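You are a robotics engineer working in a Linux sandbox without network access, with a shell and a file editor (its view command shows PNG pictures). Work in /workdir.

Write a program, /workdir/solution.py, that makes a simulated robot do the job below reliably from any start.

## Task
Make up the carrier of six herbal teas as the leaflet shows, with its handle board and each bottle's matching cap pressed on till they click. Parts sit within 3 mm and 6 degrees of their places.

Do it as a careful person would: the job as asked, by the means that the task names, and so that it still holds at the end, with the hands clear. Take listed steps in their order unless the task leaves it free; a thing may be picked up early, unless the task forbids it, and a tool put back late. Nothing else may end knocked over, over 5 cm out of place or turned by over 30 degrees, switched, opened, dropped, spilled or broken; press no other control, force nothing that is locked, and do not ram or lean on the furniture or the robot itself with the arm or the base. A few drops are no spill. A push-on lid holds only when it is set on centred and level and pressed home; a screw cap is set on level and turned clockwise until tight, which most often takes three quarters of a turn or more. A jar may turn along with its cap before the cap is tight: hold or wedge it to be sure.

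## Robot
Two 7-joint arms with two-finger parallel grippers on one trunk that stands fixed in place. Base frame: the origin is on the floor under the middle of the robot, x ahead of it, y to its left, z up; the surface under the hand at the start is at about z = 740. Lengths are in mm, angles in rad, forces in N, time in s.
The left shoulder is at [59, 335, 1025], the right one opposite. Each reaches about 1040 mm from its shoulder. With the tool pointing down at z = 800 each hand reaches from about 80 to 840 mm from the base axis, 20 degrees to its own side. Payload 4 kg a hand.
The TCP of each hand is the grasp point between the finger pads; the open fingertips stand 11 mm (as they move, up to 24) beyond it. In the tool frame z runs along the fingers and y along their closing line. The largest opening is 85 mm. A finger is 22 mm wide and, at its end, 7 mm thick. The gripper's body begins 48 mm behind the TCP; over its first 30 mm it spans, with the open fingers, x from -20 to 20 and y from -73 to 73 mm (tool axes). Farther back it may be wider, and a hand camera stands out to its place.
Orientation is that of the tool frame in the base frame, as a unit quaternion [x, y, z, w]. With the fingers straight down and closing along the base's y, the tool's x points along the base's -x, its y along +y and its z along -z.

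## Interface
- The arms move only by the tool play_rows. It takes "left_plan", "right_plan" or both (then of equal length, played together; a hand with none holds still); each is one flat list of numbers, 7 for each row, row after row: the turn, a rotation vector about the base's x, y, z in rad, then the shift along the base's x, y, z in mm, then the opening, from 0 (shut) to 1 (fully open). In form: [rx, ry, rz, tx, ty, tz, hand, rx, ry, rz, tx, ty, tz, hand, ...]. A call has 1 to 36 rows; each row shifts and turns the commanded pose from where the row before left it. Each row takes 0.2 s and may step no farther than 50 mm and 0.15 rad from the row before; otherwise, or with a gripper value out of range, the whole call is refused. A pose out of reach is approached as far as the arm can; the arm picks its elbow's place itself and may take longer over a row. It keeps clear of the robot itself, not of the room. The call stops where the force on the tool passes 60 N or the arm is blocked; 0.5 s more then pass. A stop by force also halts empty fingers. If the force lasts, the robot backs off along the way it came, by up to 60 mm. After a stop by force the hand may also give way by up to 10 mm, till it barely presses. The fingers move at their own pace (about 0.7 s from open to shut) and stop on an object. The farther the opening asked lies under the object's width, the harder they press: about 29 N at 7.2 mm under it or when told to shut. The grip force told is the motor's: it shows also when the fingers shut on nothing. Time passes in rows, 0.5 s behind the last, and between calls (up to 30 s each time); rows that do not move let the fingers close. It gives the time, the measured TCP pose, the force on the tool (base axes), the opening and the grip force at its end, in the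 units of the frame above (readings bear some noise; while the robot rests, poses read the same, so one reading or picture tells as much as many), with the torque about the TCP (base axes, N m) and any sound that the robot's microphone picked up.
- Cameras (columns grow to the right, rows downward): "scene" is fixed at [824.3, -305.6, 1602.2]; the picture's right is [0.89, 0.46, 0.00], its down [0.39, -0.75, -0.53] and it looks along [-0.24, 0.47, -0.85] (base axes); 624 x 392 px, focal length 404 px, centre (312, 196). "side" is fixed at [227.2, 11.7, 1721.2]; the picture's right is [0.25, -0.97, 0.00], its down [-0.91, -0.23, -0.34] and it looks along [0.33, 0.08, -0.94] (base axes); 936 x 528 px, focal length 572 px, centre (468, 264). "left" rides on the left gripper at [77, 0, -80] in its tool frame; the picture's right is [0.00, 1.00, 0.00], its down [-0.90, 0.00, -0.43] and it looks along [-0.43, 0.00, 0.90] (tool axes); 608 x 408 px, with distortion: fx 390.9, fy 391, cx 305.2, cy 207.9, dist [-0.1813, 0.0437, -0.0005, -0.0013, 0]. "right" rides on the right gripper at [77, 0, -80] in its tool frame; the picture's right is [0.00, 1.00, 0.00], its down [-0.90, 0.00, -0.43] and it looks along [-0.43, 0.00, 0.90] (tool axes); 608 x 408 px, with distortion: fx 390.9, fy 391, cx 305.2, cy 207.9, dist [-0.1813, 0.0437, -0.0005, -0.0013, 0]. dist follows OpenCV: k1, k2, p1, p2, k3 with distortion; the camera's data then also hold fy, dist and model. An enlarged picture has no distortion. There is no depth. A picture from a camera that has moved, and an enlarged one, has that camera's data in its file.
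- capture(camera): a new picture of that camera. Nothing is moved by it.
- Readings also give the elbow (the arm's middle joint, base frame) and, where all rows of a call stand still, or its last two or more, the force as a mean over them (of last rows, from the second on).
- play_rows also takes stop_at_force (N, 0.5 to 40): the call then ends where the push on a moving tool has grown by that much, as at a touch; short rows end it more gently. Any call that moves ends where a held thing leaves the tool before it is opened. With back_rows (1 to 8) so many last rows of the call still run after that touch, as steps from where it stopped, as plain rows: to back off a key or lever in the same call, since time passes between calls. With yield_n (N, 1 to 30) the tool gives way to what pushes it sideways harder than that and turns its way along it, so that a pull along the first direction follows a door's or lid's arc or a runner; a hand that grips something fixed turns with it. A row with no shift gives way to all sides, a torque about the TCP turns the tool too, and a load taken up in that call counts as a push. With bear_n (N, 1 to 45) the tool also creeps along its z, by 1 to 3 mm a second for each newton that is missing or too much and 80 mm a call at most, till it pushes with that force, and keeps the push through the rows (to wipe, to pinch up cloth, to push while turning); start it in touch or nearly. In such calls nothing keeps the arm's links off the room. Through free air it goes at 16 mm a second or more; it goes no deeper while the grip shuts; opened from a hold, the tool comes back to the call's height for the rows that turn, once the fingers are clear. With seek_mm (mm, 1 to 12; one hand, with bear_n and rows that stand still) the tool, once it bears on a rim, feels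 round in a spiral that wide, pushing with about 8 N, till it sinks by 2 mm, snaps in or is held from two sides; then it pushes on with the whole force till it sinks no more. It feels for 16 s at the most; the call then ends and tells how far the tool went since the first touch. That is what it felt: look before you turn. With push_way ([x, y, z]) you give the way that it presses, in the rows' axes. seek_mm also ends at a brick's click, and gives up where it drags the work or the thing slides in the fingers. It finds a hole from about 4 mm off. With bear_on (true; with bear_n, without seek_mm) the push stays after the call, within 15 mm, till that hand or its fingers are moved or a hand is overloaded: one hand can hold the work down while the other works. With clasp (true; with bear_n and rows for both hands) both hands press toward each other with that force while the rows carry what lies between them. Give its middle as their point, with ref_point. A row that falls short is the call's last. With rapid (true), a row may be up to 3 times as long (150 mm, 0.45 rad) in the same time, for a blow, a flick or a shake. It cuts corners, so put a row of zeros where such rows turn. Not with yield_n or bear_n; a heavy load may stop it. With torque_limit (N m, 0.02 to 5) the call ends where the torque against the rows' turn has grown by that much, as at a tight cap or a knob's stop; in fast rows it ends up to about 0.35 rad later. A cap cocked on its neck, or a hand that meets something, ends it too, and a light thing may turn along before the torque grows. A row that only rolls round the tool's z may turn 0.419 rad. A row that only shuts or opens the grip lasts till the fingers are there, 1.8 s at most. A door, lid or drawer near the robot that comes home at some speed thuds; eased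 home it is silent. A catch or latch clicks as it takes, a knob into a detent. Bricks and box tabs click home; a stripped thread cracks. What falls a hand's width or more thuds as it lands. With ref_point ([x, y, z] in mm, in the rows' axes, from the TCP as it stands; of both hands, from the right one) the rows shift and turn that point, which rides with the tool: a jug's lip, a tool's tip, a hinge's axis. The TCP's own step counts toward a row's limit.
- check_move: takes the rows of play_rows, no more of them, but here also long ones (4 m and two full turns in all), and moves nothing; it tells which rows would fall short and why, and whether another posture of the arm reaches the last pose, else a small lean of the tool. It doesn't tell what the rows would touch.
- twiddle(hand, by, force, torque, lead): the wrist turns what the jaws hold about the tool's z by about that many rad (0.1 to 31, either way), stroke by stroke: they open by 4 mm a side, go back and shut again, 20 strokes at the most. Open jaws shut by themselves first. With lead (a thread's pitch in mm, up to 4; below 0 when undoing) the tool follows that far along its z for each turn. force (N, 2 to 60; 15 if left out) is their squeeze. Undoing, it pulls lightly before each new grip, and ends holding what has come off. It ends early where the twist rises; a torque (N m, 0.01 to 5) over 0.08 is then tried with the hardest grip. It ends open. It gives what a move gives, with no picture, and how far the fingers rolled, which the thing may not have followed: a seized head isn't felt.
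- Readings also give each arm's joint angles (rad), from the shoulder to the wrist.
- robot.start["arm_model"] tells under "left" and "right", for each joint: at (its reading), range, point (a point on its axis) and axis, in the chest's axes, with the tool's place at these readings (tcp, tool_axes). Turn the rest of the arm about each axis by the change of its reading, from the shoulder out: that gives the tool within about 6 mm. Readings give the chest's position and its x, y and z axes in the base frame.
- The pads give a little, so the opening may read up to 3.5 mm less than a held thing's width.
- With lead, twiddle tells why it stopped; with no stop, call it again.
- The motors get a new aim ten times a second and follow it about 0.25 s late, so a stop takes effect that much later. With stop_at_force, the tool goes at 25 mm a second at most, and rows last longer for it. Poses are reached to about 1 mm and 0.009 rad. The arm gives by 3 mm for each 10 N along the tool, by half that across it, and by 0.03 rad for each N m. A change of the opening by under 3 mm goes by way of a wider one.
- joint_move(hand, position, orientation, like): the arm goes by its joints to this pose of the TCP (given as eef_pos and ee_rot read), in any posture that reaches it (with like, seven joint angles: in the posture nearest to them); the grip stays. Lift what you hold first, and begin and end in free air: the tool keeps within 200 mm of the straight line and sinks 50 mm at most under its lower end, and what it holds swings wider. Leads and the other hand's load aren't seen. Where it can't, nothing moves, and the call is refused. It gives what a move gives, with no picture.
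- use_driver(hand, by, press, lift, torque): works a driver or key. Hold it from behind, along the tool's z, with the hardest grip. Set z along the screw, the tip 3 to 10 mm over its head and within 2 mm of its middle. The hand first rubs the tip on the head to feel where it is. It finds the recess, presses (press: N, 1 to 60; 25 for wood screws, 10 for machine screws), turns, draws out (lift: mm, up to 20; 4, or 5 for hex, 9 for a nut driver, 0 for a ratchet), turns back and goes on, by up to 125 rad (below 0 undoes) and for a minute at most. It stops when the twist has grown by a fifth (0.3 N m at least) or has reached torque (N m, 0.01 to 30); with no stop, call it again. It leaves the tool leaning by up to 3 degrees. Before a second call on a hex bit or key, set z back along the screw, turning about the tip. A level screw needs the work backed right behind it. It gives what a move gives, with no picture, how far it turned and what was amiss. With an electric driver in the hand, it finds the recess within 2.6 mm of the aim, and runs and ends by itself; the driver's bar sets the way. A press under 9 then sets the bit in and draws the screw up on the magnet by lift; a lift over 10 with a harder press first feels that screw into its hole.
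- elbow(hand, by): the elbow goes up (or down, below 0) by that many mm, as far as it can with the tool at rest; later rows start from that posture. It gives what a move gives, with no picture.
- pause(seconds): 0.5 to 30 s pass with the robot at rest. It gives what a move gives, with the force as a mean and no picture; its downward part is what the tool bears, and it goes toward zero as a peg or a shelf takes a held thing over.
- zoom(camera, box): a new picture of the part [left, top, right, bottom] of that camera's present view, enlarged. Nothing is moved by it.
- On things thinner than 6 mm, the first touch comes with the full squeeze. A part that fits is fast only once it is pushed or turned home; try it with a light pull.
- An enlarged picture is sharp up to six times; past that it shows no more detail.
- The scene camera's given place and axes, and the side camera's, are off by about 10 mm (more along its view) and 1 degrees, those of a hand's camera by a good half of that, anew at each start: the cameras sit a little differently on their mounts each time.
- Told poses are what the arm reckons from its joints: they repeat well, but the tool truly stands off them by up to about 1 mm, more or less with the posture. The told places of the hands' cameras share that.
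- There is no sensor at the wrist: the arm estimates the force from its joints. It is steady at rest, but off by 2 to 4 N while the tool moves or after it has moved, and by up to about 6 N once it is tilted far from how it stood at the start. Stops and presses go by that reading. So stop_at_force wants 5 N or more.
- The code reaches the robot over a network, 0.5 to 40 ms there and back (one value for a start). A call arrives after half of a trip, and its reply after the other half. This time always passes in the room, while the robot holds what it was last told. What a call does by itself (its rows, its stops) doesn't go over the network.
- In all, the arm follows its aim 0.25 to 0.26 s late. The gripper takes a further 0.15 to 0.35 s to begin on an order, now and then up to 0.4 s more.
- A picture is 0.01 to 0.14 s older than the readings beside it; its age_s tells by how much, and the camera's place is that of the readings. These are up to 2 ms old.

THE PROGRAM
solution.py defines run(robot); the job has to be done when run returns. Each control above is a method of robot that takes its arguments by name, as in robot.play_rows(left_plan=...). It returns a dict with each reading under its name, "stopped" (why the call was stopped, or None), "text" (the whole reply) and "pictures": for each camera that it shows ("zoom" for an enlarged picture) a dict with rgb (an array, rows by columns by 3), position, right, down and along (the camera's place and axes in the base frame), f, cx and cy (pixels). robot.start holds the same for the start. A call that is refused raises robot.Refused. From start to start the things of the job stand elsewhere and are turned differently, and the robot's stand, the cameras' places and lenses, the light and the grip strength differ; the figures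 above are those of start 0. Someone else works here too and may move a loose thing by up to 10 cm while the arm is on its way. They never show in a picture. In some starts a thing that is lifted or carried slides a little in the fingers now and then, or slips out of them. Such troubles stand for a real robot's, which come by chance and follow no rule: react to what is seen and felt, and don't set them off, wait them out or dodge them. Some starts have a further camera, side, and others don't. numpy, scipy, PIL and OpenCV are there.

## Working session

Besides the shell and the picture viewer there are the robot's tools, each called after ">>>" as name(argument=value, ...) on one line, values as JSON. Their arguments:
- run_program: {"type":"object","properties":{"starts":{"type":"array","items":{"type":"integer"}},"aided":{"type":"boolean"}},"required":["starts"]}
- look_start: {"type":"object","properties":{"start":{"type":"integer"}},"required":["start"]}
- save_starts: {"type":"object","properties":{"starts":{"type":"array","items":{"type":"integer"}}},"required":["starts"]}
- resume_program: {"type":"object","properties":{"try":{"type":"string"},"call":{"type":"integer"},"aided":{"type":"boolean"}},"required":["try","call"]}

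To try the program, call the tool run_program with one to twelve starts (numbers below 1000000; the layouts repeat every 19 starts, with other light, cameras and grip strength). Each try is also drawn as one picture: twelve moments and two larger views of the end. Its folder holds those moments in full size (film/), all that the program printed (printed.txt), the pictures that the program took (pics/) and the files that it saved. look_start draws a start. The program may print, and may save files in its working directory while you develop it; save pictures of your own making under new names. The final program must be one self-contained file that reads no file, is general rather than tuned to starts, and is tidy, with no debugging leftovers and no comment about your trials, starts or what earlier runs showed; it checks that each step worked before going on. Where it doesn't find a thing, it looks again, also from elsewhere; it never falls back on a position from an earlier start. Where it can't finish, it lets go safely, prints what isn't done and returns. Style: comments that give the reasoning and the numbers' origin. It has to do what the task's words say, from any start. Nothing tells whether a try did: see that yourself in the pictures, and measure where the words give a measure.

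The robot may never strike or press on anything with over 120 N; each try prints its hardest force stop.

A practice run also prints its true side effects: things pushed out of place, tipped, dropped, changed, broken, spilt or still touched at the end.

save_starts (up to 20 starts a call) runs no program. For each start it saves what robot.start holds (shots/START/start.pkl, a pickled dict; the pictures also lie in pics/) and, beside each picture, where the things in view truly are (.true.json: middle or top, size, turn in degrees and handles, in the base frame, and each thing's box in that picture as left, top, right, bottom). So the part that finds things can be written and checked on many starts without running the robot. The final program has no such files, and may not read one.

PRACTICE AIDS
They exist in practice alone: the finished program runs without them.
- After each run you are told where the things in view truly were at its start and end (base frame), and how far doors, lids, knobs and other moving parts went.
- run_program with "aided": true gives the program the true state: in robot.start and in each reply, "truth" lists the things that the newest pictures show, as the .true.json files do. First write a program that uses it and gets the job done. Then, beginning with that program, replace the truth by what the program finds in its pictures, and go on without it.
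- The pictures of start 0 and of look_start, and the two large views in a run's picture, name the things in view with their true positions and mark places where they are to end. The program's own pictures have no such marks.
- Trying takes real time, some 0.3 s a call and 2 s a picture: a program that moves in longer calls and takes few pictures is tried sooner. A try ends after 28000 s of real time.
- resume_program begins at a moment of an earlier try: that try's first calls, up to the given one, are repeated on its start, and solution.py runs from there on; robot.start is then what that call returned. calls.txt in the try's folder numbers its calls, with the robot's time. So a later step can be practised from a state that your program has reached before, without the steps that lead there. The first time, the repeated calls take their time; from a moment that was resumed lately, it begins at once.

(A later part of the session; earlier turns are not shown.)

```bash
cd /workdir && cat dev/src/70_job.py
```

```text
# ---------------------------------------------------------------- the job

# How far above its seat a part's foot meets the first thing that it could catch on.
ENTRY = {'divider': 54.0, 'handle': 66.0, 'bottle': 66.0, 'cap': 10.5}
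# Where a part is tried if it catches: a board has only 1 mm of play along its length.
MISSES = (0, 0), (0, 0), (-1.3, 0), (1.3, 0), (-2.6, 0), (2.6, 0), (0, 1.5), (0, -1.5)
SLIDE = 12.0        # how far a part may have slid down in the fingers unseen
ATTEMPTS = 20       # rounds of trying or putting right for one step


class Job(Rescuer):
    """Takes the parts that stand ready and puts them in their seats."""

    def spot(self, hand, thing):
        """Looks at a loose part from close by; it must be about where it was."""
        views = [hand.look()]
        for bottle in find_bottles(views, thing.pose[0], 140, 0.75):
            if self.outside(bottle) and min(apart(bottle.pose, t.pose) for t in self.things()) > 15:
                raise Setback('a bottle has been moved')
        turns = (0.06, 0.02) if thing.kind in OUTLINE else 0
        pose, agree = thing.fitted(views, lattice((9, 1), (9, 1), 0, 0, 0, turns))
        dbg('spot', thing, pose[0], pose[0] - thing.pose[0], '%.2f' % agree)
        if agree < 0.5 or thing.kind == 'cap' and hollow(views, pose):
            raise Setback(f'the {thing} is not as it was', thing.pose[0])
        thing.pose = pose

    def settle(self, hand, thing, reach):
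        """A last look at a part between or just under the fingers."""
        view = hand.look()
        ways = lattice((1.5 if thing.kind in OUTLINE else reach, 0.75), (reach, 0.75), 0, 0, 0, 0)
        pose, agree = thing.fitted([view], ways, 0.7)
        dbg('settle', thing, pose[0] - thing.pose[0], '%.2f' % agree)
        if agree < 0.45:
            raise Setback(f'the {thing} has been moved', thing.pose[0])
        thing.pose = pose
        return view

    def sight_carrier(self, hand, view):
        """Finds the carrier's rim again, less what the load and the parts in it hide."""
        view, before = view.without(hand.load.hulls()), self.carrier.pose

        def tried(pose):
            self.move_carrier(pose)
            hidden = [hull for t in self.placed + self.loose for hull in t.hulls(TABLE + HEIGHT['carrier'] + 13)]
            return self.carrier.fitted([view.without(hidden)], lattice((6, 1), (6, 1), 0, 0, 0, (0.03, 0.015)))

        pose, agree = tried(before)
        if agree < 0.7:
            yaws = heading(before[1][:, 0]) + np.arange(-45, 46, 1.5)
            for _, elsewhere in search([view], RIM, WOOD, TABLE, before[0], 120, yaws, 2):
                found = tried(elsewhere)
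                if found[1] > max(0.7, agree + 0.2):
                    pose, agree = found
        dbg('carrier', pose[0], '%.2f' % heading(pose[1][:, 0]), pose[0] - before[0], '%.2f' % agree)
        self.move_carrier(pose if agree > 0.45 else before)
        if agree <= 0.45:
            raise Setback('the carrier is not where it was')

    def sight_load(self, hand, view, hold):
        """Where a bottle or cap is seen in the tool frame. Between the pads
        it can only slide along them and swing about the closing line."""
        load = hand.load
        pivot = np.array([0, 0, HEIGHT[load.kind] - 6]), np.eye(3)

        def edges(eye):
            return load.edges(eye + pivot[0]) - np.r_[pivot[0], 0, 0, 0]

        pose = join(join(view.tool, hold), pivot)
        slack = (3, 0.5, 3, 0.005, 0.08, 0.005)
        best = fit([view], edges, load.mix, pose, slack, 1.5)
        if best[1] < 0.7:
            pose = nudge(view, edges, load.mix, pose, lattice((8, 1), 0, (12, 1), 0, (0.36, 0.04), 0))
            again = fit([view], edges, load.mix, pose, slack, 1.5)
            best = again if again[1] > best[1] + 0.15 else best
        return join(undo(view.tool), join(best[0], undo(pivot))), best[1]

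    def check_load(self, hand, view):
        """Follows a slide in the fingers. The change since the grip is used, so that what the
        fit always gets wrong drops out; a pixel or so comes with the changing light. A board
        is seen edge-on and shows too little: there the touch tells."""
        load, (hold, first) = hand.load, hand.first
        if load.kind not in OUTLINE:
            seen, agree = self.sight_load(hand, view, first)
            then, now = join(view.tool, first), join(view.tool, seen)
            shape = load.edges(place(undo(then), view.eye))
            uv, left = view.across(place(then, shape[:, :3]), shape[:, 3:] @ then[1].T)
            moved = (np.abs(((view.pixels(place(now, shape[:, :3])) - uv) * left).sum(1)) * view.sees(uv)).max()
            slid = moved > 1.5 and agree > 0.4 and now[0][2] < then[0][2] + 2       # nothing slides upward
            hand.hold = join(join(seen, undo(first)), hold) if slid else hold
            dbg('load', load, '%.2f moved %.1f' % (agree, moved), place(undo(hold), hand.hold[0]), np.degrees(rotvec(hold[1].T @ hand.hold[1])), 'SLIDE' if slid else 'slide?' if moved > 1.5 else '')
        load.pose = join(view.tool, hand.hold)

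    def take(self, hand, kind, colour, goal):
        """Grips the loose part of that sort that suits the goal best."""
        plans = [(self.choose(hand, t, goal), t) for t in self.loose if (t.kind, t.colour) == (kind, colour)]
        if not plans:
            raise Setback(f'no {Thing(kind, goal, colour)} stands ready')
        plan, thing = min(plans, key=lambda found: found[0][0])
        if plan[0] == np.inf:
            self.awkward += [thing] * 2
            raise Setback(f'there is no room to grip the {thing}')
        _, grip, thing.pose, turned = plan
        dbg('take', thing, thing.pose[0], 'cost %.1f yaw %.0f put %.0f tilt %.0f' % (plan[0], heading(thing.pose[1][:, 0]), heading(turned[1][:, 0]), np.degrees(angle(grip[1][:, 2], -UP))))
        self.awkward.append(thing)
        self.travel(hand, hand.within_reach(raised(join(thing.pose, grip), 60)), OPENING[kind][0], above=True)
        self.spot(hand, thing)
        hand.go(raised(join(thing.pose, grip), 28))
        self.settle(hand, thing, 6)
        hand.go(raised(join(thing.pose, grip), 22))
        if hand.feel(8, (22, 4)):
            raise Setback(f'the fingers touched something on the way to the {thing}', thing.pose[0])
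        hand.grip(0)
        if abs(hand.opening - WIDTH[kind]) > 3.8:
            raise Setback(f'the fingers missed the {thing}', thing.pose[0])
        view = self.settle(hand, thing, 8)
        self.awkward.remove(thing)
        self.loose.remove(thing)
        thing.turn = goal[1].T @ turned[1]
        hand.load, hand.hold, hand.width, hand.source = thing, join(undo(view.tool), thing.pose), WIDTH[kind], None
        hand.first = hand.hold, None if kind in OUTLINE else self.sight_load(hand, view, hand.hold)[0]

    def target(self, hand, seat):
        """Looks at the load and at where it is to go; gives that pose."""
        view = hand.look()
        self.check_load(hand, view)
        self.sight_carrier(hand, view)
        goal = self.goal(seat)
        return goal[0], goal[1] @ hand.load.turn

    def mouth(self, hand, goal):
        """The cap's seat on the bottle as it really stands: it has 2 mm of play in its cell."""
        bottle = min((t for t in self.placed if t.kind == 'bottle'), key=lambda t: apart(t.pose, goal))
        view = hand.look()
        self.check_load(hand, view)
        hidden = [hull for t in self.placed if t.kind == 'handle' for hull in t.hulls(bottle.pose[0][2] + 140)]
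        pose, agree = bottle.fitted([view.without(hand.load.hulls() + hidden)], lattice((5, 0.5), (5, 0.5), 0, 0, 0, 0))
        dbg('mouth', pose[0], pose[0] - bottle.pose[0], '%.2f' % agree)
        if agree < 0.5:
            raise Setback(f'the mouth of the {bottle} was not made out')
        bottle.pose, bottle.seat = pose, join(undo(self.carrier.pose), pose)
        return place(pose, (0, 0, 113.5)), goal[1]

    def lower(self, hand, goal):
        """Lowers the load from just over its entry by touch; True if it is home. The stop
        comes a quarter second late, so the rows are short where a touch is likely."""
        kind = hand.load.kind

        def short():
            return (join(hand.pose, hand.hold)[0] - goal[0])[2]

        hand.clicked = False
        legs = [(30, 1.0)] if kind == 'cap' else [(25.5, 1.5), (ENTRY[kind] - 25, 4), (21, 1.5)]
        hand.feel(7, *legs)
        dbg('lowered %.1f' % short(), hand.clicked, (hand.stopped or '')[:50])
        # A snap takes some force, and a divider may drag in its grooves.
        stiff = {'cap': short() < 7, 'handle': short() < SLIDE + 6, 'divider': 2 < short() < ENTRY[kind] - 15}
        if stiff.get(kind) and not hand.clicked:
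            hand.feel(22, (max(short(), 0) + 10, 1.0))
            dbg('pressed %.1f' % short(), hand.clicked, (hand.stopped or '')[:50])
        home = hand.clicked if kind in ('cap', 'handle') else short() < SLIDE
        hand.play([(np.zeros(3), max(0.0, (hand.pose[0] - hand.aim[0])[2]) * UP)])      # take the push off
        return home

    def seat(self, thing, goal):
        thing.pose, thing.seat = goal, join(undo(self.carrier.pose), goal)
        self.placed.append(thing)

    def put(self, hand, seat):
        """Brings the load to its seat, lets go and looks whether it is there."""
        load, kind = hand.load, hand.load.kind
        # A bottle comes down 10 mm off the handle; a cap waits over the handle, where
        # the camera sees the mouth past it.
        aside = {'bottle': (10 * np.sign(seat[0]), 0, 0), 'cap': (-35, 0, 44)}.get(kind, (0, 0, 0))
        over = ENTRY[kind] + (8 if kind == 'cap' else SLIDE)

        def waiting(goal):
            pose = goal[0] + self.carrier.pose[1] @ aside + (ENTRY[kind] + 18) * UP, goal[1]
            return hand.within_reach(hand.carrying(pose))

        goal = self.goal(seat)
        # The handle and the leaning hand would hide the carrier, so that look is from short of it.
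        self.travel(hand, waiting((goal[0] - [0, 110 * (kind == 'handle'), 0], goal[1] @ load.turn)), above=True)
        for _ in range(3):
            before = self.carrier.pose
            goal = self.target(hand, seat)
            self.travel(hand, waiting(goal), above=True)
            if apart(before, self.carrier.pose) < 15:
                break
        for miss in MISSES:
            if kind == 'cap':
                goal = self.mouth(hand, goal)
                hand.go(hand.carrying(raised(goal, ENTRY[kind] + 60)), pace=20)
            else:
                hand.go(waiting(goal), pace=20)
                goal = self.target(hand, seat)
            aim = place(goal, (*miss, 0)), goal[1]
            hand.go(hand.carrying(raised(aim, over)), pace=15)
            if self.lower(hand, goal):
                break
            hand.go(hand.carrying(raised(aim, ENTRY[kind] + (60 if kind == 'cap' else 16))), waiting(goal), pace=10)
            if kind == 'handle':    # a swing of one degree puts its foot 3 mm off, and only its face shows that
                self.look_from(self.left, goal[0][0] - 170, goal[0][1] + 70, 1190, 45)
                self.review(hand)
        else:
            raise Setback(f'the {load} does not go in')
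        hand.load = None
        self.seat(load, goal)
        hand.grip(OPENING[kind][1])
        hand.go(raised(hand.aim, 20), raised(hand.aim, 68), pace=20)
        pose, agree = load.fitted([hand.look()], lattice((4, 0.5), (4, 0.5), 0, 0, 0, 0))
        dbg('placed', load, pose[0] - goal[0], '%.2f' % agree)
        if not hand.clicked and (agree < 0.45 or np.linalg.norm(pose[0] - goal[0]) > 5):
            self.placed.remove(load)
            raise Setback(f'the {load} does not sit right', goal[0])

    def step(self, kind, colour, seat):
        left, right, goal = self.left, self.right, self.goal(seat)
        hand = self.user(kind)
        dividers = [t for t in self.loose if t.kind == 'divider']
        if kind == 'divider' and any(t.kind == 'handle' and apart(t.pose, d.pose) < 70 for t in self.loose for d in dividers):
            # The handle stands too close beside the last divider: the right hand holds it
            # out of the way, toward the robot and just over the caps.
            if min(self.choose(left, t, goal)[0] for t in dividers) > 12:
                self.park(left)
                self.take(right, 'handle', None, self.goal(STEPS[2][2]))
                self.travel(right, (right.aim[0] + (-120, -85, 28), right.aim[1]))
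        if kind == 'handle':
            self.park(left)
            back = right.aim[0] + (0, 125, 0), right.aim[1]     # it is not raised beside the other job's things
            if right.load and self.clearance(place(back, right.load_points())) > 12:
                right.go(back, pace=30)
        if not hand.load:
            self.take(hand, kind, colour, goal)
        self.put(hand, seat)
        if kind == 'handle':
            self.park(right)

    def attempt(self, action, *arguments):
        """Runs an action; True if it went without a setback."""
        try:
            action(*arguments)
            return True
        except (Setback, self.robot.Refused) as setback:
            print('Setback:', str(setback)[:75])
            self.upset = True
            if getattr(setback, 'place', None) is not None:
                self.lost = setback.place
            return False

    def retire(self, hand):
        if hand.load and hand.source:
            self.lay_back(hand)
        elif hand.load:
            self.set_down(hand)
        self.park(hand)

    def clear_hands(self):
        """Draws both hands back from what they touch, sets down what they hold and parks them."""
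        hands = sorted((self.left, self.right), key=lambda hand: hand.load is not None)
        for hand in hands:
            if not hand.load:
                hand.grip(min(WIDE, max(hand.ask, hand.opening + 15)))
                self.attempt(hand.go, hand.within_reach(backed(hand.aim, 30)))
        # If one can't get away, the other may have been in its way.
        for hand in [hand for hand in hands if not self.attempt(self.retire, hand)]:
            self.retire(hand)

    def give_up(self, hand):
        """Lowers a load that found no free place till it rests on something, and lets go."""
        hand.feel(7, (place(hand.pose, hand.load_points())[:, 2].min() - TABLE + 10, 4))
        hand.let_go(min(WIDE, hand.width + 12))
        hand.go(hand.within_reach(backed(hand.pose, 60)), pace=12)
        self.park(hand)

    def dropped_home(self, thing, step):
        """Whether a part has dropped into the seat that was due. One that snaps in is pressed on."""
        goal, hand, snaps = self.goal(step[2]), self.user(thing.kind), thing.kind in ('handle', 'cap')
        if ((thing.kind, thing.colour) != step[:2] or angle(thing.pose[1][:, 2], UP) > 0.12
                or apart(thing.pose, goal) > 6 or not -6 < (thing.pose[0] - goal[0])[2] < 6 + 8 * snaps):
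            return False
        if snaps:
            top = place(goal, (0, 0, HEIGHT[thing.kind]))
            self.press_on(hand, hand.within_reach(raised((top, tool(0, 0)), 4)), 0, 22)
            proud = place(hand.pose, hand_points(0))[:, 2].min() - top[2]
            dbg('PROUD', proud)
            hand.go(hand.within_reach(raised(hand.aim, 25)), pace=12)
            if proud > 3:
                return False
        self.seat(thing, goal)
        return True

    def stuck(self):
        """The sort of a standing part that twice could not be taken where it is, if there is
        one. From now on it counts as fallen, so that it is moved to where there is room."""
        for thing in self.loose:
            elsewhere = [t for t in self.awkward if apart(thing.pose, t.pose) > 12]
            if len(self.awkward) - len(elsewhere) > 1:
                self.awkward, self.lost = elsewhere, thing.pose[0]
                self.loose.remove(thing)
                return [(thing.kind, thing.colour)]
        return []

    def recover(self, thorough):
        """After a setback: looks at everything anew and stands up one part, if one is needed.
        The handle may lie on others, so it comes early. A part that is not yet due can wait
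        till others have made room, unless the step keeps failing: then it may be in the way."""
        wanted = STEPS[len(self.placed):]
        self.clear_hands()
        self.survey(wanted)
        stuck, missing = self.stuck(), self.missing(wanted)
        sorts = stuck + [s for s in missing if s[0] == 'handle'] + self.missing(wanted[:1]) + missing * thorough
        self.fallen = [t for t in self.fallen if (t.kind, t.colour) in set(missing) - set(sorts[:1])]
        self.upset = bool(sorts)
        if not sorts:
            return
        thing, cloud = self.seek(*sorts[0])
        body = place(thing.pose, thing.points())
        self.unseen = [t for t in self.unseen if (t.gaps(body) < 0).mean() < 0.15
                       and (t.kind != thing.kind or missing.count(sorts[0]) > 1)]
        if self.dropped_home(thing, wanted[0]):
            return
        stands = abs(thing.pose[0][2] - TABLE - 9) < 13 and angle(thing.pose[1][:, 2], UP) < 0.04
        new = not stuck and all(apart(thing.pose, t.pose) > 12 for t in self.retaken)
        if thing.kind in OUTLINE and stands and new and self.outside(thing) and self.handy(thing):
            # It stands, but the survey only looks for boards where they stood before.
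            self.retaken.append(thing)
            self.loose.append(Thing(thing.kind, at(*thing.pose[0], heading(thing.pose[1][:, 0]))))
        else:
            self.fallen.append(thing)
            self.rescue(thing, cloud)

    def confirm(self):
        """The placed parts that a last look from above shows where they belong; a bottle is under its cap."""
        x, y, _ = self.carrier.pose[0]
        views = [self.look_from(self.left, x + dx, y, 1120, tilt) for dx, tilt in ((-50, 15), (0, 25), (50, 30))]
        self.park(self.left)
        for thing in self.placed:
            if thing.kind in ('cap', 'handle'):
                pose, agree = max((thing.fitted([view], lattice((6, 1), (6, 1), 0, 0, 0, 0)) for view in views),
                                  key=lambda found: found[1])
                dbg('final', thing, pose[0] - thing.pose[0], '%.2f' % agree)
                if agree < 0.45:
                    print(f'Not confirmed: the {thing} is not seen in its place')

    def begin(self):
        views = [] if self.left.posture else [self.unfold(hand) for hand in (self.right, self.left)][1]
        self.survey(STEPS, views)
        self.dot = self.find_dot()

    def work(self):
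        attempts, setbacks = collections.Counter(), collections.Counter()
        while len(self.placed) < len(STEPS) and attempts[len(self.placed)] < ATTEMPTS and self.vain < 3:
            due = len(self.placed)
            attempts[due] += 1
            if not self.dot:
                self.attempt(self.begin)
            elif self.upset:
                self.attempt(self.recover, setbacks[due] > 1)
            elif not self.attempt(self.step, *STEPS[due]):
                setbacks[due] += 1
        if self.upset and not self.attempt(self.clear_hands):
            for hand in (self.left, self.right):
                if hand.load:
                    self.attempt(self.give_up, hand)
        if self.placed:
            self.attempt(self.confirm)
        left = collections.Counter(str(Thing(kind, None, colour)) for kind, colour, _ in STEPS[len(self.placed):])
        print('Not done: ' + ', '.join(f'{count} {name}' for name, count in left.items()) if left else 'Done')


def run(robot):
    Job(robot).work()
```

```bash
cd /workdir/dev && cat src/20_vision.py src/40_things.py
```

```text
# ---------------------------------------------------------------- pictures

# Mixes of red, green and blue in which a thing's edges stand out.
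GREY, BLUE, WOOD = (1 / 3, 1 / 3, 1 / 3), (0, 0, 1), (1, 0, -1)
TINT = {'yellow': (0.6, 0.4, -1), 'red': (1, -0.5, -0.5), 'green': (-1.4, 1.4, 0)}


def colour_cast(pictures):
    """A camera's colour of grey: most of what it sees is the grey worktop."""
    rgb = np.vstack([p['rgb'][::4, ::4].reshape(-1, 3) for p in pictures]).astype(float)
    rgb = rgb[(rgb.min(1) > 30) & (rgb.max(1) < 240) & (rgb.min(1) > 0.65 * rgb.max(1))]
    return np.median(rgb / rgb.mean(1, keepdims=True), 0)


class View:
    """A picture with its colour cast taken out, and its camera's pose."""

    def __init__(self, picture, cast, pose):
        self.lens = picture
        self.eye, self.axes = pose
        rgb = np.minimum(picture['rgb'] / cast, 255 / cast.max()).astype(np.float32)
        self.rgb = cv2.GaussianBlur(rgb, (0, 0), 0.7)
        self.clear = np.ones(rgb.shape[:2], np.float32)

    def pixels(self, points):
        d = (points - self.eye) @ self.axes
        x, y = (d[..., k] / np.maximum(d[..., 2], 1.0) for k in (0, 1))
        if 'dist' in self.lens:
            k1, k2, p1, p2, k3 = self.lens['dist']
            r2 = np.minimum(x * x + y * y, 2.0)
            k = 1 + r2 * (k1 + r2 * (k2 + r2 * k3))
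            x, y = (x * k + 2 * p1 * x * y + p2 * (r2 + 2 * x * x),
                    y * k + p1 * (r2 + 2 * y * y) + 2 * p2 * x * y)
        f = self.lens['f']
        uv = np.stack([self.lens['cx'] + f * x, self.lens['cy'] + self.lens.get('fy', f) * y], -1)
        return np.clip(uv, -9999, 9999)

    def across(self, points, tangents):
        """Pixels of edge points, and the edges' left in the picture."""
        uv = self.pixels(points)
        along = self.pixels(points + 0.2 * tangents) - uv
        return uv, along[..., ::-1] * [1, -1] / (np.linalg.norm(along, axis=-1, keepdims=True) + 1e-9)

    def scale(self, point):
        return self.lens['f'] / np.linalg.norm(point - self.eye)

    def read(self, image, uv):
        """The image's values at an array of pixels; 0 outside it."""
        grid = uv.reshape(-1, uv.shape[-2], 2).astype(np.float32)
        values = cv2.remap(image, grid[..., 0], grid[..., 1], cv2.INTER_LINEAR)
        return values.reshape(uv.shape[:-1] + image.shape[2:])

    def sees(self, uv):
        return self.read(self.clear, uv) > 0.999

    def colours(self, points):
        uv = self.pixels(points)
        return self.read(self.rgb, uv)[self.sees(uv)]

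    def channel(self, mix):
        """One mix of the colours, or with None all three."""
        return self.rgb if mix is None else self.rgb @ np.array(mix, np.float32)

    def without(self, hulls):
        """The view less what these convex clouds of points cover."""
        view = copy.copy(self)
        view.clear = self.clear.copy()
        for points in hulls:
            if ((points - self.eye) @ self.axes[:, 2]).min() > 5:
                cv2.fillConvexPoly(view.clear, cv2.convexHull(self.pixels(points).round().astype(np.int32)), 0)
        return view


def nearest(views, point, count):
    return sorted(views, key=lambda view: np.linalg.norm(view.eye - point))[:count]


def path(*corners, step=3.0):
    """Edge samples (point, tangent) along a line whose brighter side is on its left."""
    rows = []
    for a, b in zip(np.array(corners[:-1], float), np.array(corners[1:], float)):
        length = np.linalg.norm(b - a)
        n = max(1, int(length / step))
        rows += [np.r_[a + (b - a) * (k + 0.5) / n, (b - a) / length] for k in range(n)]
    return np.array(rows)


def ring(radius, z, sense=1):
    """A level circle's edge samples; sense 1 if it is brighter inside, -1 if outside."""
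    a = np.arange(48) * 2 * np.pi / 48
    return np.c_[radius * np.cos(a), radius * np.sin(a), z + 0 * a,
                 -sense * np.sin(a), sense * np.cos(a), 0 * a]


def fit(views, edges, mix, pose, slack, reach=2.5):
    """Moves a pose till a shape's edges lie on those of the pictures. edges(eye)
    gives those seen from there, slack is how far the pose may be off along and
    about its own axes (mm, rad), reach how far an edge is sought (mm).
    Gives the pose and the share of the edges in view that agree with it."""
    images = [view.channel(mix) for view in views]
    slack, moved = np.array(slack, float), np.zeros(6)
    for span in reach * np.array([1, 1, 0.6, 0.4, 0.25, 0, 0]):
        rows, gaps, weights, agree = [], [], [], []
        for view, image in zip(views, images):
            shape = edges(place(undo(pose), view.eye))
            points = place(pose, shape[:, :3])
            uv, left = view.across(points, shape[:, 3:] @ pose[1].T)
            scale = view.scale(points.mean(0))
            wide = max(2.0, max(span, 0.6) * scale)
            s = np.arange(-np.ceil(wide) - 1, np.ceil(wide) + 1.1, 0.5)
            line, along = uv[:, None] + left[:, None] * s[:, None], left[:, None, ::-1] * [-1, 1]
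            profile = sum(view.read(image, line + k * along) for k in (-1, 0, 1)) / 3
            rise = profile[:, 2:] - profile[:, :-2]
            rise = np.linalg.norm(rise, axis=2) / 1.5 if mix is None else rise
            a, b, c, s = rise[:, :-2], rise[:, 1:-1], rise[:, 2:], s[2:-2]
            # A picture's grain makes steps of up to 1.5 grey levels a pixel.
            peak = np.where((b >= a) & (b > c) & (b > 1.5), b, 0)
            best = np.arange(len(b)), np.argmax(np.sqrt(peak) * np.exp(-0.7 * (s / wide) ** 2), 1)
            gap = s[best[1]] + 0.25 * np.clip((a - c) / np.minimum(a - 2 * b + c, -1e-6), -2, 2)[best]
            seen = view.sees(uv + 2 * left) & view.sees(uv - 2 * left)
            pull = np.stack([((view.pixels(points + 0.1 * axis) - uv) * left).sum(1) / 0.1
                             for axis in pose[1].T], 1)
            rows.append(np.c_[pull, np.cross(shape[:, :3], pull)] / wide)
            gaps.append(gap / wide)
            weights.append(seen * peak[best] / (peak[best] + 4))
            agree.append(((np.abs(gap) < max(0.8, 0.5 * scale)) & (peak[best] > 0))[seen])
        rows, gaps, weights = np.vstack(rows) * slack, np.hstack(gaps), np.hstack(weights)
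        step = np.zeros(6)
        for _ in range(4):
            # Edges further off than a third of the search count less and less.
            w = weights / (0.3 + (gaps - rows @ step) ** 2 / 0.3) ** 2
            step = np.linalg.solve((rows.T * w) @ rows + np.eye(6), (rows.T * w) @ gaps - moved)
        moved += step
        pose = join(pose, ((step * slack)[:3], turn((step * slack)[3:])))
    agree = np.hstack(agree)
    return pose, agree.sum() / max(len(agree), 0.25 * len(shape))


def nudge(view, edges, mix, pose, ways):
    """The best for a shape of a set of moves, each (shift, turn) in the pose's own axes."""
    shape = edges(place(undo(pose), view.eye))
    shape = shape[view.sees(view.pixels(place(pose, shape[:, :3])))]
    if not len(shape):
        return pose
    shape = shape[::1 + len(shape) // 90]
    places, axes = place(pose, ways[:, :3]), pose[1] @ turn(ways[:, 3:])
    points, tangents = (np.einsum('kij,nj->kni', axes, shape[:, k:k + 3]) for k in (0, 3))
    uv, left = view.across(places[:, None] + points, tangents)
    wide = max(1.5, view.scale(place(pose, shape[:, :3].mean(0))))
    image = cv2.GaussianBlur(view.channel(mix), (0, 0), wide / 2)
    rise = view.read(image, uv + wide * left) - view.read(image, uv - wide * left)
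    rise = np.linalg.norm(rise, axis=2) if mix is None else rise
    best = np.argmax((rise / (np.abs(rise) + 10) * view.sees(uv)).sum(1))
    return places[best], axes[best]


def search(views, shape, mix, foot, middle, half, yaws=(0.0,), count=16):
    """Seeks the level edges of a thing whose foot is at that height, within half
    (x, y) of a middle. All pictures are laid on the edges' plane, where only what
    lies in it coincides. Gives (score, pose), best first."""
    step = 1.5
    rim = int(np.linalg.norm(shape[:, :2], axis=1).max() / step) + 2
    x, y = (m + step * np.arange(-int(h / step) - rim, int(h / step) + rim + 1)
            for m, h in zip(middle[:2], np.broadcast_to(half, 2)))
    grid = np.stack([*np.meshgrid(x, y, indexing='ij'), np.full((len(x), len(y)), foot + shape[0, 2])], -1)
    slope, seen = np.zeros((len(x), len(y), 2), np.float32), np.zeros((len(x), len(y)), np.float32)
    for view in views:
        uv = view.pixels(grid.astype(np.float32))
        rise = np.stack(np.gradient(cv2.GaussianBlur(view.read(view.channel(mix), uv), (0, 0), 0.8)), -1)
        valid = cv2.erode(view.sees(uv).astype(np.uint8), np.ones((5, 5), np.uint8))
        slope += valid[..., None] * rise / (np.linalg.norm(rise, axis=2, keepdims=True) + 2.5)
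        seen += valid
    slope /= np.maximum(seen, 1)[..., None]
    best, best_yaw = np.zeros(seen.shape), np.zeros(seen.shape)
    for yaw in yaws:
        points, along = (shape[:, k:k + 3] @ spin(yaw).T for k in (0, 3))
        stamp = np.zeros((2 * rim + 1, 2 * rim + 1, 3), np.float32)
        np.add.at(stamp, tuple((points[:, :2] / step).round().astype(int).T + rim),
                  np.c_[-along[:, 1], along[:, 0], np.ones(len(shape))] / len(shape))
        score = sum(cv2.filter2D(slope[..., k], -1, stamp[..., k]) for k in (0, 1))
        score /= np.maximum(0.7, cv2.filter2D(np.minimum(seen, 1), -1, stamp[..., 2]))
        best_yaw[score > best], best = yaw, np.maximum(best, score)
    best, found = best[rim:-rim, rim:-rim].copy(), []
    while len(found) < count and best.max() > 0.25:
        i, j = np.unravel_index(np.argmax(best), best.shape)
        found.append((best[i, j], at(x[i + rim], y[j + rim], foot, best_yaw[i + rim, j + rim])))
        cv2.circle(best, (int(j), int(i)), 16, 0, -1)
    return found


def colour_map(rgb):
    """Which of these colours are yellow, red, green, wood and grey. The wood's hue
    is 32 degrees, the caps' are 42, 2 and 140; a gleam pales them but keeps the hue."""
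    hsv = cv2.cvtColor(np.asarray(rgb, np.float32)[None], cv2.COLOR_RGB2HSV)[0] if len(rgb) else np.zeros((0, 3))
    hue, sat = (hsv[:, 0] + 90) % 360 - 90, hsv[:, 1]
    return {'yellow': (hue > 34) & (hue < 56) & (sat > 0.35), 'red': (np.abs(hue - 2) < 17) & (sat > 0.3),
            'green': (hue > 95) & (hue < 175) & (sat > 0.13), 'wood': (hue > 19) & (hue < 41) & (sat > 0.15),
            'grey': sat < 0.13}


def shares(rgb):
    return {name: found.sum() / max(1, len(found)) for name, found in colour_map(rgb).items()}


# ---------------------------------------------------------------- the parts
# Each has its origin in the middle of its foot and its z up; a board's x runs along it.
# The carrier's x points away from the robot and its y to the left. Sizes are measured.

FLOOR = 8.0     # the carrier's floor
HEIGHT = {'carrier': 62.0, 'divider': 66.0, 'handle': 170.0, 'bottle': 124.0, 'cap': 14.5}
WIDTH = {'divider': 5.0, 'handle': 5.0, 'bottle': 31.0, 'cap': 38.0}     # between the pads
SOLIDS = {
    'carrier': [((61.5 * x, 91.5 * y, 31), (4 if x else 65.5, 4 if y else 95.5, 31), False)
                for x, y in ((1, 0), (-1, 0), (0, 1), (0, -1))] + [((0, 0, 4), (60, 90, 4), False)],
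    'rack': [((0, 0, -2), (56, 57, 2), False), ((50, 0, 7), (6, 57, 7), False), ((-50, 0, 7), (6, 57, 7), False)],
    'divider': [((0, 0, 33), (56.5, 2.5, 33), False)],
    'handle': [((0, 0, 41), (86.5, 2.5, 41), False), ((0, 0, 104), (76, 2.5, 22), False),
               ((47.5, 0, 148), (7.5, 2.5, 22), False), ((-47.5, 0, 148), (7.5, 2.5, 22), False),
               ((0, 0, 160.5), (40, 2.5, 9.5), False)],
    'bottle': [((0, 0, 48), (25.5, 25.5, 48), True), ((0, 0, 110), (18, 18, 14), True)],
    'cap': [((0, 0, 7.25), (19, 19, 7.25), True)]}
# One half of a board's outline (x, z), from the foot up to the middle of the top.
OUTLINE = {
    'divider': [(56.5, 0), (56.5, 66), (5.5, 66), (3.25, 61), (3.25, 33)],
    'handle': [(86.5, 0), (86.5, 68), (55, 126), (55, 155), (53, 162.5), (47.5, 168), (40, 170), (0, 170)]}
RIM = np.vstack([path(*[(x * a, y * b, 62) for a, b in ((1, -1), (1, 1), (-1, 1), (-1, -1), (1, -1))][::sense])
                 for x, y, sense in ((65.5, 95.5, 1), (57.5, 87.5, -1))])
MOUTH, TEA_LINE = ring(13.07, 124, -1), ring(18.5, 101.5)     # inside the lip; the white neck's foot
CAP_TOP = ring(18.95, 14.5)


def board_edges(kind, eye):
    """The edges of a board's narrow faces, which are lit from above, as far as they face the eye."""
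    rows = []
    for side in (1, -1):
        corners = np.array([(side * x, 0, z) for x, z in OUTLINE[kind]], float)
        facing = [side * np.cross(b - a, eye - a)[1] > 0.15 * np.linalg.norm(b - a) * np.linalg.norm(eye - a)
                  and b[0] * side < a[0] * side and b[2] >= a[2] for a, b in zip(corners, corners[1:])]
        y = np.array([0, 2.5 * side, 0])
        for k in np.nonzero(facing)[0]:
            a, b = corners[k], corners[k + 1]
            rows += [path(a + y, b + y), path(b - y, a - y)]
            if not facing[k - 1]:
                rows.append(path(a - 0.7 * y, a + 0.7 * y, step=0.5))
            if b[0] and not facing[k + 1]:
                rows.append(path(b + 0.7 * y, b - 0.7 * y, step=0.5))
    rows = np.vstack(rows or [path((-9, 2.5, 0), (9, 2.5, 0))])
    # The handle's head hides some of its shoulders.
    past = rows[:, 0] + (eye[0] - rows[:, 0]) * (160 - rows[:, 2]) / max(1.0, eye[2] - 100)
    return rows[(kind != 'handle') | (np.abs(rows[:, 2] - 97) > 30) | (np.abs(past) > 55)]


def bottle_edges(eye):
    """The mouth, and the neck's foot where the collar (radius 17.8, 10 mm higher) doesn't hide it."""
    past = TEA_LINE[:, :2] + (eye[:2] - TEA_LINE[:, :2]) * 10 / max(20.0, eye[2] - 101.5)
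    return np.vstack([MOUTH, TEA_LINE[np.linalg.norm(past, axis=1) > 18.4]])


def cap_outline(eye):
    """A cap against what is behind it: the foot on the eye's side, the top on the other."""
    near = CAP_TOP[:, :2] @ eye[:2] > 18.95 ** 2
    return CAP_TOP - np.outer(near, [0, 0, 14.5, 0, 0, 0])


class Thing:
    def __init__(self, kind, pose, colour=None):
        self.kind, self.pose, self.colour = kind, pose, colour
        self.mix = TINT.get(colour) if kind == 'cap' else BLUE if kind == 'bottle' else WOOD
        self.seat = None        # its pose in the carrier, once it is in

    def __str__(self):
        return ' '.join(filter(None, (self.colour, self.kind)))

    def edges(self, eye):
        if self.kind in OUTLINE:
            return board_edges(self.kind, eye)
        return bottle_edges(eye) if self.kind == 'bottle' else RIM if self.kind == 'carrier' else CAP_TOP

    def middle(self):
        return place(self.pose, (0, 0, HEIGHT.get(self.kind, 0) / 2))

    def points(self):
        return np.vstack([skin(solid) for solid in SOLIDS[self.kind]])

    def hulls(self, above=-np.inf):
        """Its solids as clouds of points, as far as they stand above a height."""
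        clouds = [place(self.pose, skin(solid)) for solid in SOLIDS[self.kind]]
        return [np.maximum(c, [-np.inf, -np.inf, above]) for c in clouds if c[:, 2].max() > above + 3]

    def gaps(self, points):
        """The distances of points from it; below 0 inside."""
        local, least = place(undo(self.pose), points), np.inf
        for middle, half, is_round in SOLIDS[self.kind]:
            d = np.abs(local - middle)
            if is_round:
                d[..., 0], d[..., 1] = np.hypot(d[..., 0], d[..., 1]), 0
            d -= half
            least = np.minimum(least, np.linalg.norm(np.maximum(d, 0), axis=-1) + np.minimum(d.max(-1), 0))
        return least

    def fitted(self, views, ways=None, rise=1.5):
        """Its pose in the views, standing level, and how well that agrees. It is
        also tried after the best of the ways, as the nearest view has it."""
        slack = 3, 3, rise, 0, 0, 0.0 if self.kind in ('bottle', 'cap') else 0.03
        starts = [self.pose]
        if ways is not None:
            starts.insert(0, nudge(nearest(views, self.pose[0], 1)[0], self.edges, self.mix, self.pose, ways))
        return max((fit(views, self.edges, self.mix, pose, slack) for pose in starts), key=lambda found: found[1])

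    def tint(self, views):
        """The shares of colours on a board's face, a cap's top, or a bottle's shoulder and label's borders."""
        found = []
        for view in views:
            eye = place(undo(self.pose), view.eye)
            if self.kind in OUTLINE:
                rows = outline(self.kind)
                points = rows[:, :3] + 5 * np.cross(rows[:, 3:], (0, 1, 0))
            elif self.kind == 'cap':
                points = np.vstack([ring(r, 14.5)[:, :3] for r in (3, 7, 11, 15)])
            else:
                points = np.vstack([ring(r, z)[:, :3] for r, z in ((21, 98), (22.5, 95), (25.3, 73.5), (25.3, 22.5))])
                # The shoulder slopes; the label is only clear from 20 degrees off the vertical.
                points = points[points[:, :2] @ eye[:2] / 25 - 25 > np.where(points[:, 2] > 90, -10, 0.35 * eye[2] - 25)]
            if len(points):
                found.append(view.colours(place(self.pose, points)))
        return shares(np.vstack(found) if found else [])


def tea(tint):
    """A bottle's colour. The green ones' tea is nearly black: only their labels have it."""
    return max(TINT, key=lambda colour: tint[colour] + (0.25 if colour == 'green' else 0))


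def hollow(views, pose):
    """Whether what is taken for a cap's top is its open end. Seen at a slant, the inner
    wall then shows on the far side, under half as bright as the rest; a top is even."""
    rim, ratios = ring(1, 0)[:, :3], []
    for view in views:
        eye = place(undo(pose), view.eye) - (0, 0, 14.5)
        slant, far = np.hypot(*eye[:2]) / max(eye[2], 1e-3), rim[rim @ unit(eye * (1, 1, 0)) < -0.8]
        if 0.25 < slant < 1.1:
            wall, floor = (view.colours(place(pose, far * r + (0, 0, 14.5))) for r in (16 - 5 * slant, -9))
            if len(wall) == len(floor) == len(far):
                ratios.append(np.median(wall.sum(1)) / (np.median(floor.sum(1)) + 1))
    return bool(ratios) and np.median(ratios) < 0.66


def slotted(views, pose, colour):
    """Whether what is taken for a cap is the other job's plug of like size. That has slots,
    a quarter darker and duller than the rest; a gleam on a cap changes only one of the two."""
    top, ratios = place(pose, np.vstack([ring(r, 14.5)[:, :3] for r in (3, 6, 9, 12)])), []
    for view in views:
        rgb = view.colours(top)
        if len(rgb) == len(top) and shares(rgb)[colour] > 0.8 and angle(view.eye - top[0], pose[1][:, 2]) < 0.9:
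            ratios.append(max(np.percentile(v, 3) / np.median(v) for v in (rgb.sum(1), rgb @ TINT[colour])))
    return bool(ratios) and np.median(ratios) < 0.86


def slot_lead(views, pose):
    """How much more a divider's upper half shows the slot than its lower half, as a
    logarithm: 1.4 or more if the pose has it the right way up, below 0 if not."""
    leads, z = [], np.r_[44:63:2, 4:23:2]
    for view in views:
        left, middle, right = (view.colours(place(pose, np.outer(z, UP) + (x, 0, 0))) for x in (-9, 0, 9))
        facing = abs(unit(place(undo(pose), view.eye) - 33 * UP)[1]) > 0.2
        if facing and len(left) == len(middle) == len(right) == len(z):
            unlike = np.minimum(np.abs(middle - left).sum(1), np.abs(middle - right).sum(1))
            upper, lower = np.median(unlike.reshape(2, -1), 1) + 2      # the grain is 2 grey levels
            leads.append(np.log(upper / lower))
    return np.mean(leads) if leads else 1.0


def find_carrier(views, hidden, before):
    """The carrier anywhere in reach, or where it was before, less what the parts in it hide."""
    found = [(None, 0.55)]
    starts = [(views, pose) for _, pose in search(views, RIM, WOOD, TABLE, (620, 120), (230, 250),
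                                                  np.arange(-60, 61, 1.5), 2)]
    for seen, pose in starts + ([([view.without(hidden) for view in views], before.pose)] if before else []):
        found.append(Thing('carrier', pose).fitted(seen))
        dbg('carrier?', found[-1][0][0], found[-1][1])
    pose = max(found, key=lambda f: f[1])[0]
    return pose and Thing('carrier', pose)


def find_boards(views, kind, before):
    """Boards that stand where one stood before, or in the rack, whose plate is 4 mm thick."""
    top = board_edges(kind, 999 * UP)
    starts = search(views, top[top[:, 2] == HEIGHT[kind]], WOOD, TABLE + 4, (720, -80), 150, np.arange(-45, 46, 2.0), 4)
    found = []
    for poses, sure in ((before, 0.43), ([pose for score, pose in starts if score > 0.5], 0.52)):
        fits = [Thing(kind, pose).fitted(views, lattice((9, 1), 0, 0, 0, 0, 0)) for pose in poses]
        found += [(pose, agree) for pose, agree in fits
                  if agree > sure and (kind == 'handle' or slot_lead(views, pose) > 0.2)]
    boards = []
    for pose, agree in sorted(found, key=lambda f: -f[1]):
        dbg(kind + '?', pose[0], agree)
        if all(np.linalg.norm(board.pose[0] - pose[0]) > 30 for board in boards):
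            boards.append(Thing(kind, pose))
    return boards


def find_bottles(views, middle, half, sure=0.55):
    found = []
    for score, pose in search(views, MOUTH, BLUE, TABLE, middle, half, count=int(np.max(half) / 12) + 1):
        bottle = Thing('bottle', pose)
        bottle.pose, agree = bottle.fitted(views)
        tint = bottle.tint(views)
        dbg('bottle?', bottle.pose[0], '%.2f %.2f' % (score, agree), {k: round(float(v), 2) for k, v in tint.items()}) if 0.42 < agree < 0.7 else 0
        if agree > sure and tint['grey'] < 0.85:
            bottle.colour = tea(tint)
            found.append((agree, bottle))
    return [bottle for _, bottle in sorted(found, key=lambda f: -f[0])]


def find_caps(views, colour, middle, half):
    """Discs of the cap's size and colour that lie top up on the grey worktop:
    the leaflet's printed caps have brown round them."""
    found = []
    for _, pose in search(views, CAP_TOP, TINT[colour], TABLE, middle, half, count=8):
        cap = Thing('cap', pose, colour)
        near = sorted((v for v in views if v.sees(v.pixels(place(pose, CAP_TOP[:, :3]))).mean() > 0.7),
                      key=lambda v: -cap.tint([v])[colour])[:2]
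        if not near:
            continue
        cap.pose, agree = cap.fitted(near)
        around = shares(near[0].colours(place(cap.pose, ring(28, 7)[:, :3])))['grey']
        if (agree > 0.6 and cap.tint(near[:1])[colour] > 0.8 and around > 0.35
                and not hollow(views, cap.pose) and not slotted(views, cap.pose, colour)):
            found.append(cap)
    return found
```

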